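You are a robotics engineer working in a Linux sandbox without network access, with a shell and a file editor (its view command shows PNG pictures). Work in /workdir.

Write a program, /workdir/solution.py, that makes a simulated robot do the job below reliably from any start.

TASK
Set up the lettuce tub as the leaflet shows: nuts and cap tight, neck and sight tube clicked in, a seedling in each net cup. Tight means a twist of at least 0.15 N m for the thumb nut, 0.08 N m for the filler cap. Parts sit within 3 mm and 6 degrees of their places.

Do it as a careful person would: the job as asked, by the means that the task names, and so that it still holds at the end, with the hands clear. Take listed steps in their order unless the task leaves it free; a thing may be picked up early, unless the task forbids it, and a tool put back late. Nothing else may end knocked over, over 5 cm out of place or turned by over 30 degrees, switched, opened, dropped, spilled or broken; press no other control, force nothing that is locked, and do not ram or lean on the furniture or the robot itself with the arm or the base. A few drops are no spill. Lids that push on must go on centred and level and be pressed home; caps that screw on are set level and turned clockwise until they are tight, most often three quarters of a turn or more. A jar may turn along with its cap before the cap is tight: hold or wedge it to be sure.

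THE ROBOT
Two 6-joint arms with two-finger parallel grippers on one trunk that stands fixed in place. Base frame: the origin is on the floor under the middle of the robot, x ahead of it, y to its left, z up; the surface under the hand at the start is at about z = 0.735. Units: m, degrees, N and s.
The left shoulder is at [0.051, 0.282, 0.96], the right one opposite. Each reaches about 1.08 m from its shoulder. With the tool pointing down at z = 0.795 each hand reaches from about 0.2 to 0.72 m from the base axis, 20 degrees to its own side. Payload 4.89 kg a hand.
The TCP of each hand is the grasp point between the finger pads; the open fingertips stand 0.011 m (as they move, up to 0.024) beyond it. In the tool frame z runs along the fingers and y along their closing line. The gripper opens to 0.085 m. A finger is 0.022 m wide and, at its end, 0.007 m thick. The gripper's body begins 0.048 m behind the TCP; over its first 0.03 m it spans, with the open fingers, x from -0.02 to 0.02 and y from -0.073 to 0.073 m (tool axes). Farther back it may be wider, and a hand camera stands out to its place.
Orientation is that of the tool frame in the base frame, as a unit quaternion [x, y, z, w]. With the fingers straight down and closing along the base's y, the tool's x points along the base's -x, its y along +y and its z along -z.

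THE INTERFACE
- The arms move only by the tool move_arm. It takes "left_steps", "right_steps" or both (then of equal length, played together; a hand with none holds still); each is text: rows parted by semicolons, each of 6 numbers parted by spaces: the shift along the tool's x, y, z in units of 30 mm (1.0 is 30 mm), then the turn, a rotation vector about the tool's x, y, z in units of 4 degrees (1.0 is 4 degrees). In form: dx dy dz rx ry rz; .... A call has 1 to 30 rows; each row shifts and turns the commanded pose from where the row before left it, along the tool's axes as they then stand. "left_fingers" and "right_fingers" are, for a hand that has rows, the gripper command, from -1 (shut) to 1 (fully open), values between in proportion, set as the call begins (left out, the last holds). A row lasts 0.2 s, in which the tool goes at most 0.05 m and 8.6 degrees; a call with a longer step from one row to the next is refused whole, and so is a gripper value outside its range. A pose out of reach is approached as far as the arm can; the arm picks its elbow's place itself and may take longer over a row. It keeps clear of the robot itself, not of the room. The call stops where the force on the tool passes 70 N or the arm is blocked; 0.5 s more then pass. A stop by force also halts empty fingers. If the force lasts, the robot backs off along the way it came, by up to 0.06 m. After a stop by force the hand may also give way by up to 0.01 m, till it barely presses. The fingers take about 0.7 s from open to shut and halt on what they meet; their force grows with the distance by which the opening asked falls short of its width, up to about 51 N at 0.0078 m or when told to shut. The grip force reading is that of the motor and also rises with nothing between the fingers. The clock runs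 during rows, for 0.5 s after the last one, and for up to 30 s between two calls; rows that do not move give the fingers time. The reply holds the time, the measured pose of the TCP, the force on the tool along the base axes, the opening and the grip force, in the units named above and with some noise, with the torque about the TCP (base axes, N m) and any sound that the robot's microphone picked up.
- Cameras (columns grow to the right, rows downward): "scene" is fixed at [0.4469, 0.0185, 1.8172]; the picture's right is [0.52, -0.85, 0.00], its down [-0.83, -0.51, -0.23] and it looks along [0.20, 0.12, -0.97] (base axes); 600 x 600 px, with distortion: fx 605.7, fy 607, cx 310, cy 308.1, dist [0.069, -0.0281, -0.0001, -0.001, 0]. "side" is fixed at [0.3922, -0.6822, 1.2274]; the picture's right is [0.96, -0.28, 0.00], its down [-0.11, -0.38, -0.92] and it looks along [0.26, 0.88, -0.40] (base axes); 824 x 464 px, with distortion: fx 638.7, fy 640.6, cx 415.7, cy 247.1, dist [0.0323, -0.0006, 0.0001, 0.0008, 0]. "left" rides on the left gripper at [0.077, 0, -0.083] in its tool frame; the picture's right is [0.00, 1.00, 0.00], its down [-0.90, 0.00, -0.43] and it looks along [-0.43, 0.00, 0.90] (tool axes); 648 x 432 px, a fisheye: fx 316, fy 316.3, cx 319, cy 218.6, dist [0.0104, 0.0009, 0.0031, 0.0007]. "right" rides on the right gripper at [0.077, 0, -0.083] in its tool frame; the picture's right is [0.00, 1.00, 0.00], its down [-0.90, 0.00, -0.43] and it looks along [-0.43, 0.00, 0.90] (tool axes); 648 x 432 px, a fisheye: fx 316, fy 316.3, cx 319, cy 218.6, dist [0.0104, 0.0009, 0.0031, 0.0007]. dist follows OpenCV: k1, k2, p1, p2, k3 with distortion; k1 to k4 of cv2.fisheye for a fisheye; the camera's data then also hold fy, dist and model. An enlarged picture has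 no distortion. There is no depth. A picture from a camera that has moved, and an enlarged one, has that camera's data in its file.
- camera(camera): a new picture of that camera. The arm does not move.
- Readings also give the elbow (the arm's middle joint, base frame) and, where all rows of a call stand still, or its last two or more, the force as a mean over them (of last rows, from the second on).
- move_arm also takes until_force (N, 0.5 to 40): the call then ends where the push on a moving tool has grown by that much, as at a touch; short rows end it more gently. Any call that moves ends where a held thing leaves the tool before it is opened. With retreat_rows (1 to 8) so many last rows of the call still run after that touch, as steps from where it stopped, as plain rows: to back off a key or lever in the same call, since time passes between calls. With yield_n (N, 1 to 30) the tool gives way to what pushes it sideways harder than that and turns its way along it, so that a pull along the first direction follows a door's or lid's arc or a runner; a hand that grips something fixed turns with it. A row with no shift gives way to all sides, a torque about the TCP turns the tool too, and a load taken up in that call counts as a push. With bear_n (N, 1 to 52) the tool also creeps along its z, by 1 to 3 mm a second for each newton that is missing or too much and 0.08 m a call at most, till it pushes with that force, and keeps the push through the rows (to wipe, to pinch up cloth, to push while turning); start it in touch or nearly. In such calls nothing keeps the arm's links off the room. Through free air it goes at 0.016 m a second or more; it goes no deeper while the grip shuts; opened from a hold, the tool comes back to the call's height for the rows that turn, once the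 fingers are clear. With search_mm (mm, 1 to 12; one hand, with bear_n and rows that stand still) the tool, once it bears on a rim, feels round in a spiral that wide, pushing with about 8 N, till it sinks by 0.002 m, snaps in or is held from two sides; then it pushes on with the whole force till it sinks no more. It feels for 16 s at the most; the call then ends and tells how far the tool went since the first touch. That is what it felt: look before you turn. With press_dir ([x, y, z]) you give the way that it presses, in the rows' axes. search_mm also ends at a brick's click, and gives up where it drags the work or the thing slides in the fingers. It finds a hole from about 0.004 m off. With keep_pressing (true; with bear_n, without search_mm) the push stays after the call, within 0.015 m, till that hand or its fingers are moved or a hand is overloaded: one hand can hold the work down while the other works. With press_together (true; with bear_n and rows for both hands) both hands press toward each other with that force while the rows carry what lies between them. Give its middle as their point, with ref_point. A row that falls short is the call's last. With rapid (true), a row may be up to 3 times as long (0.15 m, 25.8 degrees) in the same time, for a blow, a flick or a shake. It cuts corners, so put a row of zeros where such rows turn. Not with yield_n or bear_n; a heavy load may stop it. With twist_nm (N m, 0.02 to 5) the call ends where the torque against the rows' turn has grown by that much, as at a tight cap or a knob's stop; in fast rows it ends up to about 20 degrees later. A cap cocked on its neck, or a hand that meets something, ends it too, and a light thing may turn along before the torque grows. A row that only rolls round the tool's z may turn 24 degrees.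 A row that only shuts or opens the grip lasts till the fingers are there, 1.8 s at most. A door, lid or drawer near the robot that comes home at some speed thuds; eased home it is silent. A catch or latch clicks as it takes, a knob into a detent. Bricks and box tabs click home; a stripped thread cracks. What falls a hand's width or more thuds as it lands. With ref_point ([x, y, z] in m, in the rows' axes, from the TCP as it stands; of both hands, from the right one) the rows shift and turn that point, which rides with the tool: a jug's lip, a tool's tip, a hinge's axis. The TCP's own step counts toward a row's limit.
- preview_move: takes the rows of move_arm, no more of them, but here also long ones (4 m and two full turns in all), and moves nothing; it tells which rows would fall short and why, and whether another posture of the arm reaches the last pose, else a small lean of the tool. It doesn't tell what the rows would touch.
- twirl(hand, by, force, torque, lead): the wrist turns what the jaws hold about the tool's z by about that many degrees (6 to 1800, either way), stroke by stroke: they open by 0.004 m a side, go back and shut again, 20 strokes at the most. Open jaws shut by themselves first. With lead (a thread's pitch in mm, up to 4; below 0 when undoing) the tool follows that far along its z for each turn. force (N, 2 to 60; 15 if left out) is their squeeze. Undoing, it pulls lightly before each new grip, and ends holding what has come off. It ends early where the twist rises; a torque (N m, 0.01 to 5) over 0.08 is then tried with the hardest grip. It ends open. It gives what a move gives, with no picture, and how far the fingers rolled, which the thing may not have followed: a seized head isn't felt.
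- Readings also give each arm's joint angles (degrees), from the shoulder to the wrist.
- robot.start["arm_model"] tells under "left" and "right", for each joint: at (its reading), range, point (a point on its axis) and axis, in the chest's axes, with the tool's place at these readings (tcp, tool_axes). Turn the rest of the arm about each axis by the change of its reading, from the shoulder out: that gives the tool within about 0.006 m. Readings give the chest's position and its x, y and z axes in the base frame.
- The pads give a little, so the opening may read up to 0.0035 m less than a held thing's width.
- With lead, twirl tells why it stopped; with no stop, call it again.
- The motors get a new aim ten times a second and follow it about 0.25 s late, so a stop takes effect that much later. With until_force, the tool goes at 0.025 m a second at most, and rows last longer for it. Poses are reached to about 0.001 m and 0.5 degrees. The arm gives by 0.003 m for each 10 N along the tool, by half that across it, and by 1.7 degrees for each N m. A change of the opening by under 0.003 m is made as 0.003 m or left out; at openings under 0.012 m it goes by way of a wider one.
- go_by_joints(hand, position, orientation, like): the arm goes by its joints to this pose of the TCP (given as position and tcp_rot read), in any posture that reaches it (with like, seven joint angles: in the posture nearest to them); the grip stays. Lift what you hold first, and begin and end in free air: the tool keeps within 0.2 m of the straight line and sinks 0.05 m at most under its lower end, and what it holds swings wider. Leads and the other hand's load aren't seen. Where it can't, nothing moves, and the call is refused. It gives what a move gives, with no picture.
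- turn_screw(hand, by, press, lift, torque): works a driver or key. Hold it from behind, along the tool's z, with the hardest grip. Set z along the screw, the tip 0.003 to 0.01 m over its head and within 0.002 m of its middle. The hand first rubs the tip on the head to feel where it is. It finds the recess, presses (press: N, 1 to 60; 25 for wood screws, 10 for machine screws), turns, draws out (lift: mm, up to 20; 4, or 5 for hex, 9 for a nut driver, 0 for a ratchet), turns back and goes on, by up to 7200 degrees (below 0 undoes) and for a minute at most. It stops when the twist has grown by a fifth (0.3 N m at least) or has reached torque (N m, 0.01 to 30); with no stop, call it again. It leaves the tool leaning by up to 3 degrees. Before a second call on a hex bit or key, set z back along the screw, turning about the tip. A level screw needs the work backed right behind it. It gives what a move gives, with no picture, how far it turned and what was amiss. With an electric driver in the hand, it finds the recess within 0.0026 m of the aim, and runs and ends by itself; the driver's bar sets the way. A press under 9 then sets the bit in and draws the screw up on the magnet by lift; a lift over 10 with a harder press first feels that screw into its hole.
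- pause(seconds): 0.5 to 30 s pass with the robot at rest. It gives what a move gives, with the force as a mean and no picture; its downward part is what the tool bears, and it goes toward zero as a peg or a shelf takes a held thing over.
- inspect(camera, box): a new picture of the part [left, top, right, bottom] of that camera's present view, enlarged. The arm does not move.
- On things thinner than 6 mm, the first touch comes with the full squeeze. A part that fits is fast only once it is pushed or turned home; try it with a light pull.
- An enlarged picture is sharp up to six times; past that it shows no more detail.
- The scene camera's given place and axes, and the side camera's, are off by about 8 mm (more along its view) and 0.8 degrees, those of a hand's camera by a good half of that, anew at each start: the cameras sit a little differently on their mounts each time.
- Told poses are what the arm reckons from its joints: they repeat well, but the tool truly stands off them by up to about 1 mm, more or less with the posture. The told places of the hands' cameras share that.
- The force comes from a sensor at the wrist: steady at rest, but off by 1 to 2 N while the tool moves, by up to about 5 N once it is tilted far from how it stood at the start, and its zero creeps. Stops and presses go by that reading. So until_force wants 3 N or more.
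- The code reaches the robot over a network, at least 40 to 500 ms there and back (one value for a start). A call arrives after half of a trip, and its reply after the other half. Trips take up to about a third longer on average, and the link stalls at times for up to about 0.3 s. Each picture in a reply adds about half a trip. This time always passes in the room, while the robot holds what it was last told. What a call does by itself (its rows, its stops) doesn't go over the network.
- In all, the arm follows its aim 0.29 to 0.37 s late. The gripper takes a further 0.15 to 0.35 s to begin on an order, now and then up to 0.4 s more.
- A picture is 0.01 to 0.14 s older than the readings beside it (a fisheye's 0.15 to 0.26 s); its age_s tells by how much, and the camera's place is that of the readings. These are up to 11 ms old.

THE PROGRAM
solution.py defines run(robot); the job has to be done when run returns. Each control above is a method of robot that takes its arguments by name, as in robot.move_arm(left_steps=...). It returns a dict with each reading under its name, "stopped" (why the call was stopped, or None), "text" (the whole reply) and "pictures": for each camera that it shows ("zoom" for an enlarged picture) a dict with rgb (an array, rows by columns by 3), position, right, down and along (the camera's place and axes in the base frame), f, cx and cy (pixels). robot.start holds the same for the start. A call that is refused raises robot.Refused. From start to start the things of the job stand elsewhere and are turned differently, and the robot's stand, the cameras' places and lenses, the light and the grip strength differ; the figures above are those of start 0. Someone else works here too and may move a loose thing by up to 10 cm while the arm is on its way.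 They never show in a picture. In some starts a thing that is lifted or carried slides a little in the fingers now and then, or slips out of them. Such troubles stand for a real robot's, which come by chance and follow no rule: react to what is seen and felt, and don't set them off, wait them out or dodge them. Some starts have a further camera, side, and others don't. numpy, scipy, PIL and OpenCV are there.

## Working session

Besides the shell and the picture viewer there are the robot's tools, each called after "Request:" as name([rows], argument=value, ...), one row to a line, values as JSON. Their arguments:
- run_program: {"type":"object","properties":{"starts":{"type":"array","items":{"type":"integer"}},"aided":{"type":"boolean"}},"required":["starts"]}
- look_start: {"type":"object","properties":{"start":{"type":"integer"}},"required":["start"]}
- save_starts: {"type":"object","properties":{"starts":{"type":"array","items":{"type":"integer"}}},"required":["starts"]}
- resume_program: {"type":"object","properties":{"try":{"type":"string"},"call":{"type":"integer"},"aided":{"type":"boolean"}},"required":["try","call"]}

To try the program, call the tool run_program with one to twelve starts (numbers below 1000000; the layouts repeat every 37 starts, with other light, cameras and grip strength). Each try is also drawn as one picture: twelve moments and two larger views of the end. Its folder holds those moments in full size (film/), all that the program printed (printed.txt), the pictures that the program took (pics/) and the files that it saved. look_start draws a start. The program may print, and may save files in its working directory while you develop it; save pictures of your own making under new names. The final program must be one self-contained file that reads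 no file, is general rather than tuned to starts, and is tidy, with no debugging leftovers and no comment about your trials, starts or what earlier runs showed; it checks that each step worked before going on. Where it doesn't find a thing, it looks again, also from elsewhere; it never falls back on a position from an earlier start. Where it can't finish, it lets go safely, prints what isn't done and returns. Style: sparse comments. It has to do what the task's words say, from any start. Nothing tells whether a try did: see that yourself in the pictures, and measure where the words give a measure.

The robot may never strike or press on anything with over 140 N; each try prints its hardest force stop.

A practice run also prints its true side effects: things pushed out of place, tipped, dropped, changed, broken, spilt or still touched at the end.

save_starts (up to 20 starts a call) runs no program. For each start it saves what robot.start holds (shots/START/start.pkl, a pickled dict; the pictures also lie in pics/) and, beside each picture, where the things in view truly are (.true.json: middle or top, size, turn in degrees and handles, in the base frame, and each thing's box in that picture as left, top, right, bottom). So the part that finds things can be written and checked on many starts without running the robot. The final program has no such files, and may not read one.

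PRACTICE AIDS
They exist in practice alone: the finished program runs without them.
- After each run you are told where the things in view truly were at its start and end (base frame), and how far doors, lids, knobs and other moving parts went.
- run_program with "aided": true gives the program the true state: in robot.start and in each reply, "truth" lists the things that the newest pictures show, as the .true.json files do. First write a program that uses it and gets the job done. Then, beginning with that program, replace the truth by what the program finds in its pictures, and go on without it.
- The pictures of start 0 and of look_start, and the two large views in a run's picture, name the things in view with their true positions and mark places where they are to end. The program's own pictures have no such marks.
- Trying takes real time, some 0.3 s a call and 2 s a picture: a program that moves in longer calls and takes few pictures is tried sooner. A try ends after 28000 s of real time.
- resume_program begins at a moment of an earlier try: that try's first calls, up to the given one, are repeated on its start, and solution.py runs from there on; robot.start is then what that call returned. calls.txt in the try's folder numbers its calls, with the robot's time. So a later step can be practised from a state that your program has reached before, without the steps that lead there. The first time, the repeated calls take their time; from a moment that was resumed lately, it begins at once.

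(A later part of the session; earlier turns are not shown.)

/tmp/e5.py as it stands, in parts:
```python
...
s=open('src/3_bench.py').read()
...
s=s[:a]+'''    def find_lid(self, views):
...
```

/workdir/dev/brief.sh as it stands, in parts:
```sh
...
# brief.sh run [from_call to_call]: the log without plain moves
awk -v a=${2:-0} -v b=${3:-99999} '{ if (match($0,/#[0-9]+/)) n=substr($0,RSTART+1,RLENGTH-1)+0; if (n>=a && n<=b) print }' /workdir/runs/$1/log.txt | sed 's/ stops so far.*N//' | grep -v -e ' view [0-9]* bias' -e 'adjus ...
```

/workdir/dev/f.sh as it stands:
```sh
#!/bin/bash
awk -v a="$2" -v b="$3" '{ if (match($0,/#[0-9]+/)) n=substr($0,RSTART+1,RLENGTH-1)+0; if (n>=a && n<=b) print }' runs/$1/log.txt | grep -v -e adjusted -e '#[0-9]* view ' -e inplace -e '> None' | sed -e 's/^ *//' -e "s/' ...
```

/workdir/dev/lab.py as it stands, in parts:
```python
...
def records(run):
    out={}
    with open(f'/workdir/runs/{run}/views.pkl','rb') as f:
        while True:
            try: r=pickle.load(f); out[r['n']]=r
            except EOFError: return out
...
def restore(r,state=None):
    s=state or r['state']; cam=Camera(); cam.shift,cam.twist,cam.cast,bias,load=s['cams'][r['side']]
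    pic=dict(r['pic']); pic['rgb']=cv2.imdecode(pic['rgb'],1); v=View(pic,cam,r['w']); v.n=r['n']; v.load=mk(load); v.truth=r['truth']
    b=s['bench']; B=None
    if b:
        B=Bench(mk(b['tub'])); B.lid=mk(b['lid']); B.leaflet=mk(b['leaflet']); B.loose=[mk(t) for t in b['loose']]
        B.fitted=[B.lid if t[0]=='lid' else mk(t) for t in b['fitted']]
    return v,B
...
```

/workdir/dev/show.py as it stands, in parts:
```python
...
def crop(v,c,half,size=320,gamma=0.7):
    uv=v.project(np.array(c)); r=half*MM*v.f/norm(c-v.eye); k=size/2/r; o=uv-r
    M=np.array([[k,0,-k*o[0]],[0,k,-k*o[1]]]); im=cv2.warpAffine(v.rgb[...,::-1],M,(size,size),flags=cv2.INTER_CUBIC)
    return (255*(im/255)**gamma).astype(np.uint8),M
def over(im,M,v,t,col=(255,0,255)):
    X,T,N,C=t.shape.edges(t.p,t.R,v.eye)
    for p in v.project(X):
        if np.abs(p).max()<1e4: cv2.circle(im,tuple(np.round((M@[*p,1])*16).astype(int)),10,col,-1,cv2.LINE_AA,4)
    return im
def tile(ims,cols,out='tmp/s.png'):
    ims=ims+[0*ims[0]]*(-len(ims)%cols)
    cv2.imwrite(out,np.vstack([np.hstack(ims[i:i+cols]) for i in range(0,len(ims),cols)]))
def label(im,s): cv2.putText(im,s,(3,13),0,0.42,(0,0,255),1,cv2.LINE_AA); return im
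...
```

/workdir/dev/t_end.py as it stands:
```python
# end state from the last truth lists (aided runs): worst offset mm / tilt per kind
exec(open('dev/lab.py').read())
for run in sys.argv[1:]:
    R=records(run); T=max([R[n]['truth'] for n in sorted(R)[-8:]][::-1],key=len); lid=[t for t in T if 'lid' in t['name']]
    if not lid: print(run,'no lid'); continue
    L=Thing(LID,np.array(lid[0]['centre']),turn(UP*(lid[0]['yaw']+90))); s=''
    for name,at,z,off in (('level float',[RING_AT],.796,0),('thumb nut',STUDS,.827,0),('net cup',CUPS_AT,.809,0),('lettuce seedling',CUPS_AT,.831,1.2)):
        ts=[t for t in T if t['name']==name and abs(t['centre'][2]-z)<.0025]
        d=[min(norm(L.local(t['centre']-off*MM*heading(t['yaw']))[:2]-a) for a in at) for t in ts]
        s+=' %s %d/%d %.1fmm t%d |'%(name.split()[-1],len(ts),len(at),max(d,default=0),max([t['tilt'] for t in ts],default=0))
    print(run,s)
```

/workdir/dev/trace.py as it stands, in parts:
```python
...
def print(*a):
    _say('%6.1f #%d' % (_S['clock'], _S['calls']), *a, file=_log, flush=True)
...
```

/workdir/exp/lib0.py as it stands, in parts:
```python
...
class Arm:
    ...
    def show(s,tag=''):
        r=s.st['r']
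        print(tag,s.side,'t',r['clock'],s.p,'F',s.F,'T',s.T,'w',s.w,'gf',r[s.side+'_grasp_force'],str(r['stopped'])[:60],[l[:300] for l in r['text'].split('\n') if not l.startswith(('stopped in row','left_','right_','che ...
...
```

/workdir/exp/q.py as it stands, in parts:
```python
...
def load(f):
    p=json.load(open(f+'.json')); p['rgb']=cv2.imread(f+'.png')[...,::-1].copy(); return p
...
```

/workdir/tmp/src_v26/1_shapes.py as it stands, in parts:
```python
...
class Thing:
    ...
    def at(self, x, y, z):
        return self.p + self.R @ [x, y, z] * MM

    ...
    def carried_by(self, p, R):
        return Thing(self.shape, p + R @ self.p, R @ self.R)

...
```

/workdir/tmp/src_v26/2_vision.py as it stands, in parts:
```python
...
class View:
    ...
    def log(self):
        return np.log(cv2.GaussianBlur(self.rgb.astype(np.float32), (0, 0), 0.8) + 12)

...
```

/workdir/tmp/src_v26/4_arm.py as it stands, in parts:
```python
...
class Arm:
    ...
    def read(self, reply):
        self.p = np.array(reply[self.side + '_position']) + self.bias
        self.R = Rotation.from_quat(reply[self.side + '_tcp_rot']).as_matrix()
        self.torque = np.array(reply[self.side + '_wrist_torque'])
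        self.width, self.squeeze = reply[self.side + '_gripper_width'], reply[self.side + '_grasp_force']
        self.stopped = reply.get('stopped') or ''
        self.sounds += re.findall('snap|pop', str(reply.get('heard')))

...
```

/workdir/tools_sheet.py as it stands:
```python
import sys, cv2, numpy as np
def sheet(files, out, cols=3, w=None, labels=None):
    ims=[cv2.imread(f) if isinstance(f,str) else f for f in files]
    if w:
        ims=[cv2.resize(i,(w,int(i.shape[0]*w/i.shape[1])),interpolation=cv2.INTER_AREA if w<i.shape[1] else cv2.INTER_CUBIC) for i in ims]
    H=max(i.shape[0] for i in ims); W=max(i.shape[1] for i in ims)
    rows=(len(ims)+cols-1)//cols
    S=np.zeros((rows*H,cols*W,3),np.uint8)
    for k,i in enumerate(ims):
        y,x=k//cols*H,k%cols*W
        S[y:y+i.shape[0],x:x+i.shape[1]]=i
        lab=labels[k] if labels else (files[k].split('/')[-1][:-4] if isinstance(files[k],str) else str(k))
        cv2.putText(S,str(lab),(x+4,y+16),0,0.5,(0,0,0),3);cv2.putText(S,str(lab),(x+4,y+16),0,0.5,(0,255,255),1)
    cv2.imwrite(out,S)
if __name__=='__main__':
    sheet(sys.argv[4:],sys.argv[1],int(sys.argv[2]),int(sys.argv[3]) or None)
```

```bash
cd /workdir && cat > dev/ov.sh <<'E'
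#!/bin/bash
# ov.sh RUN : overview of all starts of a run
for d in runs/$1_start*; do echo "== ${d##*start} $(grep -o "HEARD.*" $d/log.txt | sort | uniq -c | tr -s ' \n' ' ' | sed 's/HEARD //g') tight $(grep -c 'torque asked' $d/log.txt) rolled $(grep -o 'fingers rolled: [-0-9]*' $d/log.txt | awk '{printf "%s ",$3}')"
grep -v '^        ' $d/log.txt | grep -e Trying -e Stopped -e Error -e DROPPED -e FAILED | sed -e 's/stopped in row [0-9]* ([a-z]* hand): //' -e 's/; the commanded.*//' -e 's/Trying again: //' | cut -c1-130; done
E
chmod +x dev/ov.sh; dev/ov.sh 036; python3 dev/t_end.py $(cd runs; ls -d 036_*)
```

```text
== 46  2 'snap'  tight 3 rolled 1050 900 239 1050 900 240 1050 18 
1090.6 #292 the hand did not arrive (the held thing left the tool
1301.1 #382 the hand did not arrive (the held thing left the tool
== 48  2 'snap' 1 'thud'  tight 3 rolled 1050 900 230 1060 900 199 1060 8 
 206.4 #65 the float did not go in.
 811.4 #205 the hand did not arrive (the held thing left the tool
1472.9 #511 the seedling sits badly in the fingers.
== 49  2 'snap'  tight 3 rolled 1050 900 243 1050 900 223 1050 19 
== 50  2 'snap'  tight 3 rolled 1050 900 244 1040 900 244 1050 10 
 594.8 #150 the hand did not arrive (the held thing left the tool
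 763.7 #211 the sight tube did not go in.
== 51  2 'snap' 1 'thud'  tight 3 rolled 1060 900 202 1050 900 241 1050 19 
 696.9 #173 the hand did not arrive (the held thing left the tool
== 52  2 'snap'  tight 3 rolled 1060 900 201 1020 900 249 1050 18 
 733.1 #198 the filler neck did not come up (the held thing left the tool
== 53  2 'snap'  tight 3 rolled 1050 900 202 1050 900 201 1060 9 
== 54  2 'snap'  tight 4 rolled 1040 900 204 1050 0 0 1050 45 -840 -900 -540 1050 900 204 1050 26 
 507.6 #132 the thumb nut did not run down its thread.
 841.0 #160 the thumb nut did not run down its thread.
1159.4 #225 the sight tube did not click.
1367.6 #313 the grip missed the filler cap.
1708.1 #429 the hand did not arrive (the held thing left the tool
== 55  2 'snap'  tight 3 rolled 1050 900 202 1050 900 241 1050 19 
 687.1 #202 the grip missed the filler cap.
== 56  2 'snap'  tight 3 rolled 1060 900 200 1050 900 200 1050 18 
1019.9 #296 the net cup is no longer where it was.
== 74  2 'snap'  tight 3 rolled 1040 900 230 1050 900 214 1050 18 
== 75  2 'snap' 1 'thud'  tight 3 rolled 1050 900 296 1040 900 238 1050 18 
 639.4 #171 the hand did not arrive (the held thing left the tool
1345.4 #510 the seedling sits badly in the fingers.
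036_start46  float 1/1 1.0mm t0 | nut 2/2 1.0mm t0 | cup 6/6 1.4mm t0 | seedling 6/6 2.1mm t0 |
036_start48  float 1/1 2.2mm t0 | nut 2/2 2.2mm t0 | cup 6/6 2.2mm t0 | seedling 6/6 3.8mm t0 |
036_start49  float 1/1 2.1mm t0 | nut 2/2 2.2mm t0 | cup 6/6 1.0mm t0 | seedling 6/6 1.6mm t0 |
036_start50  float 1/1 2.2mm t0 | nut 2/2 2.2mm t0 | cup 6/6 1.0mm t0 | seedling 6/6 2.2mm t0 |
036_start51  float 1/1 1.0mm t0 | nut 2/2 1.0mm t0 | cup 6/6 1.4mm t0 | seedling 6/6 2.6mm t0 |
036_start52  float 1/1 1.0mm t0 | nut 2/2 1.0mm t0 | cup 6/6 1.4mm t0 | seedling 6/6 2.2mm t0 |
036_start53  float 1/1 1.9mm t0 | nut 2/2 1.6mm t0 | cup 6/6 1.9mm t0 | seedling 6/6 2.6mm t0 |
036_start54  float 1/1 0.0mm t0 | nut 2/2 0.0mm t0 | cup 6/6 1.0mm t0 | seedling 6/6 1.8mm t0 |
036_start55  float 1/1 1.4mm t0 | nut 2/2 1.4mm t0 | cup 6/6 1.4mm t0 | seedling 6/6 1.8mm t0 |
036_start56  float 1/1 1.0mm t0 | nut 2/2 0.0mm t0 | cup 6/6 1.0mm t0 | seedling 6/6 1.7mm t0 |
036_start74  float 1/1 2.0mm t0 | nut 2/2 1.0mm t0 | cup 6/6 1.4mm t0 | seedling 6/6 1.3mm t0 |
036_start75  float 1/1 1.0mm t0 | nut 2/2 1.4mm t0 | cup 6/6 1.0mm t0 | seedling 6/6 1.4mm t0 |
```

```bash
cd /workdir && dev/f.sh 036_start48 44 72 190 | sed -e 's/stopped in row [0-9]* ([a-z]* hand): //' | head -50; echo; dev/f.sh 036_start54 112 166 190 | sed -e 's/stopped in row [0-9]* ([a-z]* hand): //' | grep -v 'move [lr] 3 '
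```

```text
72.0 #44 confirm float@[ -79.7 -210.2  -70.1] t0 s0.98 [-0.24  0.01 -0.  ] shows 1.00
#45 move r 16 {until_force: 5} [ -79.7 -210.5   16.5] w17.9 g0.1 
#46 move r 1 {fingers: -1.0} [ -79.7 -210.5   16.5] w4.9 g47.0 
#47 move r 4  [ -79.6 -210.5   40.5] w4.9 g47.7 
#48 move r 18  [-52.3 -99.5  42.2] w4.9 g47.2 
#49 move r 3  [ -51.6 -100.2   42.5] w4.9 g47.3 
#50 move r 5 {until_force: 4} [ -51.4 -100.2   39.5] w4.9 g47.1 the force on the tool changed by as much as 
#51 move r 8 {bear_n: 8, search_mm: 4} [ -51.3 -100.9   38.8] w4.9 g47.6  the right tool went since the first touch: [0.0002, -0.0007, -0.0006]
#52 move r 8 {bear_n: 8, search_mm: 4} [ -51.2 -101.8   38.1] w4.9 g47.2  the right tool went since the first touch: [0.0002, -0.0008, -0.0007]
#53 move r 3  [ -51.4 -102.8   38.1] w4.9 g47.7 
#54 move r 13  [-52.1 -99.6  42. ] w4.9 g47.6 
#55 move r 3  [ -51.7 -100.3   42.1] w4.9 g47.6 
#56 move r 5 {until_force: 4} [ -51.6 -100.2   38.2] w4.9 g47.5 the force on the tool changed by as much as 
#57 move r 8 {bear_n: 8, search_mm: 4} [ -51.5 -101.1   37.3] w4.9 g47.6  the right tool went since the first touch: [0.0003, -0.0007, -0.0007]
#58 move r 8 {bear_n: 8, search_mm: 4} [ -51.  -101.6   36.6] w4.9 g46.7  the right tool went since the first touch: [0.0004, -0.0006, -0.0007]
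#59 move r 3  [ -51.5 -103.1   38.1] w4.9 g47.3 
#60 move r 13  [-52.2 -99.8  42.3] w4.9 g46.9 
#61 move r 3  [-52.3 -99.9  42.4] w4.9 g47.3 
#62 move r 5 {until_force: 4} [-52.3 -99.8  36.6] w4.9 g47.6 the force on the tool changed by as much as 
#63 move r 8 {bear_n: 8, search_mm: 4} [ -51.5 -100.2   35.9] w4.9 g47.4  the right tool went since the first touch: [0.0006, -0.0004, -0.0006]
#64 move r 8 {bear_n: 8, search_mm: 4} [ -51.4 -100.6   35.4] w4.9 g47.7  the right tool went since the first touch: [0.0003, -0.0004, -0.0006]
#65 move r 3  [ -52.1 -100.9   37.4] w4.9 g47.7 
206.4 #65 Trying again: the float did not go in.
#66 move r 9  [ -51.9 -101.2   87.6] w4.9 g47.7 
#67 move r 14  [ -80.4 -210.    46.1] w4.9 g47.6 
#68 move r 14 {until_force: 3} [ -80.4 -210.    31.6] w4.9 g47.6 the force on the tool changed by as much as 
#69 move r 1 {fingers: -0.58} [ -80.5 -210.1   31.6] w17.9 g0.0 
#70 move r 4  [ -80.2 -210.2   91. ] w17.9 g0.0 
#71 move r 5 {fingers: 1.0} [ -80.3 -209.9  200.3] w85.1 g0.1 

#112 move l 9 {fingers: 1.0} [-131.6 -233.4   77.8] w85.1 g0.0 
#114 move l 9 {fingers: 1.0} [-132.2 -232.4   78.4] w85.1 g0.1 
406.1 #115 examine nut@[-132.6 -232.1  -79. ] t0 s0.97 -> nut@[-132.6 -232.1  -79. ] t0 s0.97 [33, 34]
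406.1 #115 plan nut@[-132.6 -232.1  -79. ] t0 s0.97 0 -> left lean 0 width 26 open 39 lack 0.0 cost 2.3 nut@[  -1.  -127.3    5.8] t0 s0.00 0.2s
#116 move l 7 {fingers: -0.09} [-131.9 -232.7   10.4] w38.8 g0.2 
410.5 #117 confirm nut@[-132.6 -232.2  -79. ] t0 s0.95 [-0.02 -0.13  0.  ] shows 1.00
#120 move l 16 {until_force: 5} [-132.4 -232.6  -45.2] w38.4 g0.1 
#121 move l 1 {fingers: -1.0} [-132.4 -232.6  -45.1] w23.9 g38.6 
#122 move l 4  [-132.6 -232.6  -20.2] w23.9 g39.0 
#123 move l 17  [  -0.1 -127.6   64.3] w23.9 g38.8 
427.2 #124 load nut@[   2.4 -127.7   27.2] t1 s0.83 [-2.57  0.41  3.22] [ 0.6  -1.22  0.25] shows 0.94 view 36
427.2 #124 align lid 1.16 lid@[1.3 0.6 6.1] t0 s0.00
427.2 #124 track [ 2.56 -0.1   0.  ] yaw 0.10 view 36
#127 move l 5 {until_force: 4} [   1.6 -127.6   55.9] w23.9 g38.9 
#128 move l 12 {until_force: 4} [   1.7 -127.8   46.1] w23.9 g39.4 the force on the tool changed by as much as 
#129 twir l 1 {by: 1800, lead: 1, force: 20, torque: 0.25} [   1.8 -126.7   44.6] w36.9 g0.2  fingers rolled: 1050.0 strokes: 7
#130 twir l 1 {by: 1800, lead: 1, force: 20, torque: 0.25} [   1.3 -127.3   47.4] w0.0 g31.8 the grip shut on nothing fingers rolled: 0.0 strokes: 0
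#131 twir l 1 {by: -1800, lead: -1, force: 20} [   1.4 -127.2   47.7] w0.0 g31.7 the jaws are shut, and hold nothing fingers rolled: 0.0 strokes: 0
#132 move l 1 {fingers: -1.0} [   1.4 -127.2   47.7] w0.0 g32.1 
507.6 #132 Trying again: the thumb nut did not run down its thread.
#133 move l 9  [   1.7 -127.2   97.3] w0.0 g31.3 
#134 move l 1 {fingers: -0.09} [   1.7 -127.2   97.3] w38.8 g0.0 
#135 move l 4  [   1.9 -126.9  157.2] w38.8 g0.0 
#136 move l 12 {fingers: 1.0} [   2.2 -126.5  276.4] w84.7 g0.1 
#138 move l 6 {fingers: 1.0} [   1.5 -127.7  163.7] w84.7 g0.1 
#140 move l 9 {fingers: 1.0} [   2.  -126.6  162.9] w84.7 g0.0 
524.5 #141 examine nut@[   1.7 -127.2    6. ] t0 s0.80 -> nut@[   2.  -126.3    6. ] t0 s0.86 [38, 39]
524.5 #141 plan nut@[   2.  -126.3    6. ] t0 s0.86 0 -> left lean 0 width 26 open 39 lack 0.0 cost 1.5 nut@[   1.5 -127.4    5.8] t0 s0.00 0.4s
#142 move l 5 {fingers: -0.09} [   2.2 -126.    88.5] w38.8 g0.1 
528.7 #143 confirm nut@[   3.1 -126.4    6. ] t0 s0.83 [ 1.06 -0.13  0.  ] shows 1.00
#146 move l 16 {until_force: 5} [   3.2 -126.9   33.8] w38.8 g0.1 
#147 move l 1 {fingers: -1.0} [   3.1 -127.1   33.9] w26.0 g38.8 
#148 move l 4  [   3.1 -127.    58.3] w26.4 g39.0 
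#149 move l 10  [   1.3 -127.3   58. ] w26.4 g38.9 
544.2 #150 load nut@[   2.7 -127.8   30.4] t6 s0.74 [-0.86  0.16 -0.55] [ 5.4  -4.25  0.41] shows 0.96 view 41
544.2 #150 align lid -0.12 lid@[-2.2  7.1  8.1] t0 s0.00
544.2 #150 track [0. 0. 0.] yaw 0.10 view 41
#152 move l 5 {until_force: 4} [   1.9 -127.6   50.2] w26.4 g38.5 
#153 move l 12 {until_force: 4} [   2.  -127.1   46.7] w26.0 g38.2 the force on the tool changed by as much as w
#154 move l 8 {bear_n: 8, search_mm: 4} [   3.5 -127.6   32.9] w25.6 g39.0 it sank and bears again, or is held from two  the left tool went since the first touc
#155 twir l 1 {by: 1800, lead: 1, force: 20, torque: 0.25} [   1.  -127.1   30.2] w38.0 g0.1  fingers rolled: 1050.0 strokes: 7
#156 twir l 1 {by: 1800, lead: 1, force: 20, torque: 0.25} [   0.6 -127.1   29.9] w38.0 g0.1 the twist at the wrist rose to the torque asked for fingers rolled: 45.0 strokes: 2
#157 twir l 1 {by: -1800, lead: -1, force: 20} [  -0.  -127.9   32. ] w35.9 g0.1  fingers rolled: -840.0 strokes: 6
#158 twir l 1 {by: -1800, lead: -1, force: 20} [   0.2 -127.3   35.1] w35.9 g0.0  fingers rolled: -900.0 strokes: 6
#159 twir l 1 {by: -1800, lead: -1, force: 20} [   0.5 -127.6   41.2] w23.9 g38.6 it has come off its thread and is still held fingers rolled: -540.0 strokes: 4
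#160 move l 1 {fingers: -1.0} [   0.5 -127.6   41.1] w23.9 g38.8 
841.0 #160 Trying again: the thumb nut did not run down its thread.
#161 move l 9  [   0.2 -127.5   91. ] w23.9 g38.9 
#162 move l 18  [   3.8 -126.1   63.7] w23.9 g38.5 
#163 move l 14 {until_force: 3} [   4.  -126.3   42.7] w23.9 g38.5 the force on the tool changed by as much as w
#164 move l 1 {fingers: -0.09} [   3.9 -126.3   42.7] w38.8 g0.0 
#165 move l 4  [   3.6 -126.3  102.2] w38.8 g0.1 
#166 move l 5 {fingers: 1.0} [   3.2 -126.3  276.9] w85.1 g0.0 
```

```bash
cd /workdir && F() { dev/f.sh "$@" | sed -e 's/stopped in row [0-9]* ([a-z]* hand): //' -e 's/the force on the tool changed.*/TOUCH/' | grep -v 'move [lr] 3 '; }; grep -n -B4 -A1 '70 N' runs/036_start48/log.txt | cut -c1-200 | head -12;  grep -n 'passed\|overload\|too high\|limit' runs/036_start48/log.txt | cut -c1-200 | head -3; echo; F 036_start54 303 322 150 | grep -v 'fingers: 1.0'; echo; F 036_start55 193 210 150 | grep -v 'fingers: 1.0'; echo; F 036_start54 208 226 170| grep -v 'fingers: 1.0'; echo;  F 036_start50 184 212 170| grep -v -e 'fingers: 1.0' -e align
```

```text
154:        #117 move l 1 {'fingers': -0.25} [-0.2 -0.2 33.2] F [ 0.  1. -0.] w31.9 g0.2 stopped in row 1 (left hand): the force on the tool passed its limit at 70 

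#303 move r 1 {fingers: -0.09} [ 54.6 -99.5  32.6] w39.1 g0.1 
#304 move r 4  [ 55.  -99.9  63.6] w39.1 g0.0 
1354.7 #308 examine cap@[   5.6 -365.3  -70. ] t0 s0.98 -> cap@[   5.6 -365.3  -70. ] t0 s0.98 [69, 70]
1354.7 #308 plan cap@[   5.6 -365.3  -70. ] t0 s0.98 0 -> right lean 0 width 35 open 48 lack 0.0 cost 1.8 cap@[  53.9 -100.2   12.8] t0 s0.00 0.3s
#309 move r 10 {fingers: 0.12} [   5.8 -365.2   11. ] w48.5 g0.1 
1359.1 #310 confirm cap@[   5.  -365.3  -70. ] t0 s0.97 [-0.65 -0.    0.  ] shows 1.00
#312 move r 16 {until_force: 5} [   4.8 -365.4  -43.9] w48.5 g0.1 
#313 move r 1 {fingers: -0.34} [   4.8 -365.4  -43.9] w28.3 g0.2 
1367.6 #313 Trying again: the grip missed the filler cap.
#314 move r 1 {fingers: 0.12} [   4.8 -365.4  -43.8] w48.5 g0.0 
#315 move r 5  [   4.6 -365.5   15.9] w48.5 g0.0 
1380.5 #321 examine cap@[ -61.9 -358.5  -70. ] t0 s0.92 -> cap@[ -61.8 -357.4  -70. ] t0 s0.97 [73, 74]
1380.5 #321 plan cap@[ -61.8 -357.4  -70. ] t0 s0.97 0 -> right lean 0 width 35 open 48 lack 0.0 cost 1.6 cap@[  53.9 -100.2   12.8] t0 s0.00 0.2s
#322 move r 8 {fingers: 0.12} [ -61.8 -357.1   11.2] w48.5 g0.1 

672.1 #194 examine cap@[ -59.6 -265.4  -63.3] t23 s0.99 -> cap@[ -59.6 -265.4  -63.3] t23 s0.99 [48, 49]
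672.1 #194 plan cap@[ -59.6 -265.4  -63.3] t23 s0.99 0 -> right lean 0 width 35 open 48 lack 0.0 cost 2.2 cap@[-205.  -60.  -79.] t0 s0.00 1.6s
#195 move r 4 {fingers: 0.12} [ -68.9 -257.3   20. ] w48.3 g0.0 
675.8 #196 confirm cap@[ -59.7 -265.4  -63.4] t23 s0.84 [ 0.   -0.06 -0.08] shows 1.00
#199 move r 16 {until_force: 5} [ -68.5 -256.8  -35.7] w48.3 g0.0 
#202 move r 1 {fingers: -0.34} [ -68.5 -256.1  -34.4] w28.5 g0.5 
687.1 #202 Trying again: the grip missed the filler cap.
#203 move r 1 {fingers: 0.12} [ -68.3 -257.1  -36.3] w48.3 g0.1 
#204 move r 5  [ -68.5 -257.2   24.2] w48.3 g0.0 
696.9 #210 examine cap@[ -61.1 -267.8  -70. ] t0 s0.99 -> cap@[ -61.1 -267.8  -70. ] t0 s0.99 [52, 53]
696.9 #210 plan cap@[ -61.1 -267.8  -70. ] t0 s0.99 0 -> right lean 0 width 35 open 48 lack 0.0 cost 1.6 cap@[ 53.7 -98.7  12.8] t0 s0.00 0.3s

1101.7 #208 examine tube@[ 168.  -290.1  -70. ] t0 s0.89 -> tube@[ 165.9 -288.9  -70. ] t0 s0.94 [50, 51]
1101.7 #208 plan tube@[ 165.9 -288.9  -70. ] t0 s0.94 0 -> right lean 0 width 18 open 31 lack 0.0 cost 2.3 tube@[-51.4 -99.7   0.1] t0 s0.00 0.2s
#210 move r 14 {fingers: -0.27} [ 164.9 -288.5   48.8] w31.5 g0.0 
1111.0 #211 confirm tube@[ 168.1 -289.9  -70. ] t0 s0.94 [ 2.22 -1.05  0.  ] shows 1.00
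#215 move r 16 {until_force: 5} [ 168.3 -290.2   -5.4] w31.5 g0.1 
#216 move r 1 {fingers: -1.0} [ 168.4 -290.3   -5.2] w18.1 g38.7 
#217 move r 4  [ 168.3 -290.1   19.7] w18.1 g38.7 
#218 move r 21  [-50.2 -99.2 106.8] w18.1 g39.6 
1130.1 #219 align lid 1.28 lid@[-0.2 -0.2  5.8] t0 s0.00
1130.1 #219 track [-0.04 -0.97 -0.  ] yaw 0.46 view 53
#222 move r 10 {until_force: 4} [ -50.8 -100.7   73.8] w18.1 g38.7 
#223 move r 10 {until_force: 4} [ -50.5 -100.6   67.1] w18.1 g38.6 TOUCH
#224 move r 8 {bear_n: 50} [-46.  -96.7  58.7] w17.3 g38.4 
#225 move r 8 {bear_n: 50, search_mm: 4} [ -47.9 -100.3   55.9] w17.3 g38.4 it sank and bears again, or is held from two the right tool wen
1159.4 #225 Trying again: the sight tube did not click.
#226 move r 9  [ -46.9 -100.8  104.1] w17.3 g39.3 

#185 move r 10 {until_force: 4} [ -49.6 -101.9   73.9] w17.6 g37.7 
#189 move r 10 {until_force: 4} [ -49.2 -100.7   70.4] w17.6 g37.7 TOUCH
#190 move r 8 {bear_n: 8, search_mm: 4} [-51.7 -95.   69.3] w17.3 g37.4  the right tool went since the first touch: [-0.0022, 0.0057, -0.0012]
#191 move r 7  [-51.5 -92.1 102.4] w17.3 g37.7 
#192 move r 9  [ -49.5 -102.3  107. ] w17.3 g37.5 
687.6 #193 track [-1.13  1.1  -0.  ] yaw 0.13 view 48
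#197 move r 10 {until_force: 4} [-51.1 -99.5  73.5] w17.3 g38.3 
#201 move r 10 {until_force: 4} [-49.8 -99.9  69.2] w17.3 g37.5 TOUCH
#202 move r 8 {bear_n: 8, search_mm: 4} [-46.  -97.1  67.9] w17.3 g38.1  the right tool went since the first touch: [0.0038, 0.0025, -0.0013]
#203 move r 7  [-48.5 -97.5 101.8] w17.3 g38.1 
#204 move r 9  [ -50.  -100.   107.6] w17.3 g37.4 
723.1 #205 track [ 0.06 -0.75 -0.  ] yaw 0.16 view 49
#208 move r 10 {until_force: 4} [ -50.8 -101.2   94. ] w17.3 g38.2 TOUCH
#209 move r 8 {bear_n: 8, search_mm: 4} [ -50.9 -100.3   94. ] w17.3 g37.6  the right tool went since the first touch: [-0.0005, 0.0008, 0.0]
#210 move r 8 {bear_n: 8, search_mm: 4} [-52.  -99.9  94.1] w17.3 g37.6  the right tool went since the first touch: [-0.0008, 0.0002, 0.0]
#211 move r 4  [-53.1 -99.8 102.2] w17.3 g37.5 
763.7 #211 Trying again: the sight tube did not go in.
#212 move r 9  [-53.5 -99.8 152. ] w17.3 g38.1 
```

```bash
cd /workdir && awk '/#112 /,/#118 /' runs/036_start48/log.txt | grep -v adjusted | cut -c1-170; cat > dev/t_tube.py <<'E'
import re,glob,sys,numpy as np
np.set_printoptions(precision=1,suppress=True)
V=lambda s:np.array([float(x) for x in s.split()])
for f in sorted(sum([glob.glob(f'runs/{r}_start*/log.txt') for r in sys.argv[1:]],[])):
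    L=open(f).read().split('\n'); out=[]; on=False
    for i,l in enumerate(L):
        if ' plan ' in l and '->' in l and 'None' not in l:
            on=' plan tube' in l and 't0 s' in l.split('->')[0] and V(re.findall(r'@\[([^\]]*)\]',l)[-1])[2]>-30
            if on: out.append('\n   '+l.split('->')[1].split()[0][0]); first=True
        if not on: continue
        if 'confirm' in l: out.append('conf%s'%V(re.findall(r'\[([^\]]*)\]',l)[1])[:2])
        if ' track ' in l: out.append('trk%s'%V(re.findall(r'\[([^\]]*)\]',l)[0])[:2])
        m=re.search(r"move . \d+ (\{[^}]*\}) \[([^\]]*)\] F \[([^\]]*)\]",l)
        if m and "until_force': 4" in l and 'stopped' in l: t=V(m[2]); out.append('T%.1f'%t[2])
        if m and 'bear_n' in l: out.append('%s%s%s'%('S' if 'search' in l else 'P',V(m[2])-t,'snap' if 'snap' in l else ''))
    print(f[5:-8].replace('_start',' '),*[o.replace('\n   ','|') for o in out])
E
python3 dev/t_tube.py 035 036 | sed 's/  */ /g; s/\[ /[/g' | cut -c1-250
```

```text
        #112 move l 4  [ 43.3 292.7   2. ] F [ 0.  0. -2.] w12.2 g50.2 
        #113 move l 21  [ 0.3  0.4 74.8] F [ 0.  0. -2.] w12.2 g51.0 
        #114 move l 8 {'until_force': 4} [ 0.6  0.4 54. ] F [ 1.  0. -1.] w12.2 g50.8 
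        #115 move l 3  [-0.2 -0.2 53.5] F [ 1.  0. -2.] w12.2 g50.7 
        #116 move l 13 {'until_force': 4} [-0.1 -0.2 33. ] F [-0.  1.  1.] w12.2 g50.6 stopped in row 13 (left hand): the force on the tool changed by as much as 
        #117 move l 1 {'fingers': -0.25} [-0.2 -0.2 33.2] F [ 0.  1. -0.] w31.9 g0.2 stopped in row 1 (left hand): the force on the tool passed its limit at 70 
        #118 move l 1 {'fingers': -0.25} [-0.3 -0.3 33.3] F [ 0.  0. -0.] w32.3 g0.0 
035 20 |l conf[-0.6 -0.3] trk[-0.5 0.5] T70.4 S[-2.4 2.6 -4.5] P[-0.2 0.7 -22.2]snap
035 21 |r conf[-0.3 -0.6] trk[0.2 -0.9] T65.2 P[1.6 1.3 -17.9]snap
035 22 |r conf[-0.5 -0.4] trk[2.3 -1.6] T70.7 S[-5.1 0. -5.2] P[-2.8 0.5 -17.1]snap
035 23 |l conf[-0.5 -0.2] trk[2. -1.] T70.9 S[-7.3 2.8 -5.7] trk[-1.1 0.6] T90.1 S[-1.3 0.5 -0.3] S[-2.3 0.9 -0.2] trk[0. 0.2] T89.9 S[0.2 -0.5 -0.1] S[-0.6 -1.4 0. ] |l conf[-0.7 -0. ] trk[0. -0.1] T65.3 P[2. -0.5 -18.8]snap
035 40 |l conf[-0.4 -0. ] trk[0.9 -1.2] T71.0 S[-5.6 0. -5.4] trk[-1.4 -0.8] T95.6 S[-0.2 0.4 -0.1] S[-1.5 0.5 0. ] trk[0.2 0.5] T95.6 S[0.4 -0.6 -0.5] S[-2.7 0.8 -25.9] P[0.9 0.6 -29.4] S[0. 1.2 -35.4]snap
035 41 |l conf[-1. -0.4] trk[-0.4 -1. ] T66.2 P[1.8 -0.4 -12.7]snap
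035 42 |r conf[-0.7 -0.7] trk[0.1 0.2] T70.9 S[-3.1 1.1 -4.8] P[-0.1 1.2 -24.2]snap
035 43 |r conf[-0.1 -0.9] trk[0.4 -1.3] T70.0 S[0.9 -4.4 -5. ] P[0.7 -3. -17.1]snap
036 46 |l conf[-0.6 -0.6] trk[-1. -0.2] P[2.1 -0.2 -22.4]snap
036 48 |r conf[-1.4 -0.1] trk[0.2 -0.2] P[2.9 2.9 -17.1]snap
036 49 |l conf[-0.4 0. ] trk[0.7 -0.7] T70.2 S[-2.5 0.1 -5.1] P[-0.4 -0.9 -13.8]snap
036 50 |r conf[-0.5 -1.1] trk[0.4 -0.7] T70.4 S[-2.5 5.7 -1.1] trk[-1.1 1.1] T69.2 S[3.8 2.8 -1.3] trk[0.1 -0.8] T94.0 S[-0.1 0.9 0. ] S[-1.2 1.3 0.1] |r conf[-0.4 -0.8] trk[0.1 -0. ] T70.4 S[1.5 1.5 -7.4] P[3.1 2. -18. ]snap
036 51 |r conf[-0.7 -0.6] |r conf[-0.7 -0.4] trk[0.2 -1.7] T70.1 S[-3.5 2.5 -5.8] P[-2.5 1.6 -10. ]snap
036 52 |r conf[-0.2 -0.3] trk[-0.3 0.3] T65.5 P[0.8 0.4 -5. ]snap
036 53 |r conf[-0.5 -0.2] trk[-0.1 1.9] T70.5 S[-3.1 -2. -4.7] P[-0.5 -0.9 -21.7]snap
036 54 |r conf[2.2 -1.1] trk[-0. -1.] T67.1 P[4.5 3.9 -8.4] S[2.6 0.3 -11.2] |l conf[-0.4 0.1] trk[0.4 0.1] T65.3 P[2. -1. -19.8]snap
036 55 |r conf[-0.6 -0.6] trk[0.5 -1.8] T70.6 S[-2.4 0.9 -4.8] P[0.3 1. -25.6]snap
036 56 |l conf[-0.4 -0.5] trk[-1. -0.5] T70.3 S[-0.3 -0.9 -5. ] P[2.1 -0.2 -10.7]snap
036 74 |l conf[-0.4 -0.4] trk[0.3 1. ] T65.8 P[0.9 -0.8 -6.3]snap
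036 75 |r conf[0.1 -0.2] trk[1.1 0.4] P[1.6 -0.4 -11.6]snap
```

```bash
cd /workdir && cat dev/lab.py | head -40; cat dev/t_put.py; for r in 035_start23 035_start40 035_start22 036_start51 036_start55 036_start74 036_start46 035_start21; do echo $r $(awk '/ plan tube/{on=1} on&&/ track /{print $NF; exit}' runs/$r/log.txt); done
```

```text
import sys, glob, pickle, json, time
sys.path.insert(0,'.')
exec(''.join(open(f).read() for f in sorted(glob.glob('/workdir/src/*.py'))))
from tools_sheet import sheet
np.set_printoptions(precision=2,suppress=True,linewidth=170)
def truth(st):
    T=[]
    for c in ('scene','left','right'):
        for t in json.load(open(f'shots/{st}/pics/000_{c}.true.json'))['things']:
            if not any(t['centre']==u['centre'] for u in T): T.append(t)
    return T
def draw(view,things,size=480,crop=None,spots=False):
    im=np.clip(view.rgb[...,::-1],0,255).astype(np.uint8).copy()
    im[view.blind]=im[view.blind]*0.7+np.array([60,0,0])
    k=size/im.shape[0]; o=np.zeros(2)
    if crop is not None:
        uv=view.project(crop.shape.edges(crop.p,crop.R,view.eye)[0]); lo,hi=uv.min(0),uv.max(0); r=(hi-lo).max()*0.7; k=size/2/r; o=(lo+hi)/2-r
    M=np.array([[k,0,-k*o[0]],[0,k,-k*o[1]]]); im=cv2.warpAffine(im,M,(size,size),flags=cv2.INTER_CUBIC if k>1 else cv2.INTER_LINEAR)
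    for t in things:
        X,T,N,C=t.shape.edges(t.p,t.R,view.eye)
        for p,n in zip(view.project(X),norm(N)):
            if np.abs(p).max()<1e4: cv2.circle(im,tuple(np.round((M@[*p,1])*16).astype(int)),12,(255,0,255) if n>0 else (255,255,0),-1,cv2.LINE_AA,4)
        if crop is None:
            p=M@[*view.project(t.middle),1]
            if np.abs(p).max()<1e4: cv2.putText(im,'%s %.2f'%(t.shape.name.split()[-1][:4],t.score),tuple(p.astype(int)),0,0.4,(0,0,255),1,cv2.LINE_AA)
    return im
def draw_match(view,t,reach,size=640,crop=None,gain=1):
    im=draw(view,[],size,crop); k=size/view.rgb.shape[0]; o=np.zeros(2)
    if crop is not None:
        uv=view.project(crop.shape.edges(crop.p,crop.R,view.eye)[0]); lo,hi=uv.min(0),uv.max(0); r=(hi-lo).max()*0.7; k=size/2/r; o=(lo+hi)/2-r
    X,n,w,_=match(t,view,reach); g=dot(n,X-view.eye)
    a=(view.project(X)-o)*k; b=(view.project(X-gain*g[:,None]*n)-o)*k
    for p,q,ww in zip(a,b,w):
        P,Q=[tuple(np.round(z*16).astype(int)) for z in(p,q)]; col=(0,255,255) if ww>.5 else (0,128,255) if ww>.2 else (0,0,255)
        cv2.circle(im,P,12,(255,0,255),-1,cv2.LINE_AA,4)
        if ww>0: cv2.line(im,P,Q,col,1,cv2.LINE_AA,4)
    return im
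PAL=np.array([(60,60,60),(0,0,0),(30,70,130),(60,230,120),(0,130,0),(0,255,255),(0,128,255),(255,255,255),(255,60,0)])
def evmap(v):
    e=v.evidence[:9]/255*~v.blind; e[DARK]*=0.6; k=e.argmax(0); m=e.max(0)[...,None]
exec(open('dev/show.py').read().split("if __name__")[0])
ims=[]
for a in sys.argv[1:]:
    if '_start' in a: run=a; R=records(a); continue
    r=R[int(a)]; v,B=restore(r); h=v.load.carried_by(v.tool_p,v.tool_R)
    tr=min([t for t in r['truth'] if 'seedl' in t['name']],key=lambda t:norm(np.array(t['centre'])-h.middle))
    print(run,a,'true-held',(np.array(tr['centre'])-h.at(0,0,41))/MM,'tool',(np.array(tr['centre'])-h.at(0,0,41))@v.tool_R/MM,'tilt',tr.get('tilt'),'held tilt %.0f lean %.0f w %.1f'%(h.tilt,angle(v.tool_R[:,2],-UP),r['w']/MM))
    im,M=crop(v,h.middle,55,256); ims.append(label(over(im,M,v,h),run[9:]+':'+a))
tile(ims,5)
035_start23 48
035_start40 46
035_start22 46
036_start51 56
036_start55 43
036_start74 49
036_start46 46
035_start21 43
```

```bash
cd /workdir && cat > dev/t_tb.py <<'E'
exec(open('dev/show.py').read().split("if __name__")[0])
ims=[]
for a in sys.argv[1:]:
    run,n=a.split(':'); r=records(run)[int(n)]; v,B=restore(r); h=v.load.carried_by(v.tool_p,v.tool_R)
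    im,M=crop(v,h.at(0,0,12),26,320); ims.append(label(over(im,M,v,h),run[9:]+':'+n))
tile(ims,4)
E
python3 dev/t_tb.py 035_start23:48 035_start40:46 035_start22:46 036_start51:56 036_start55:43 036_start74:49 036_start46:46 035_start21:43
```

```text
(no output)
```

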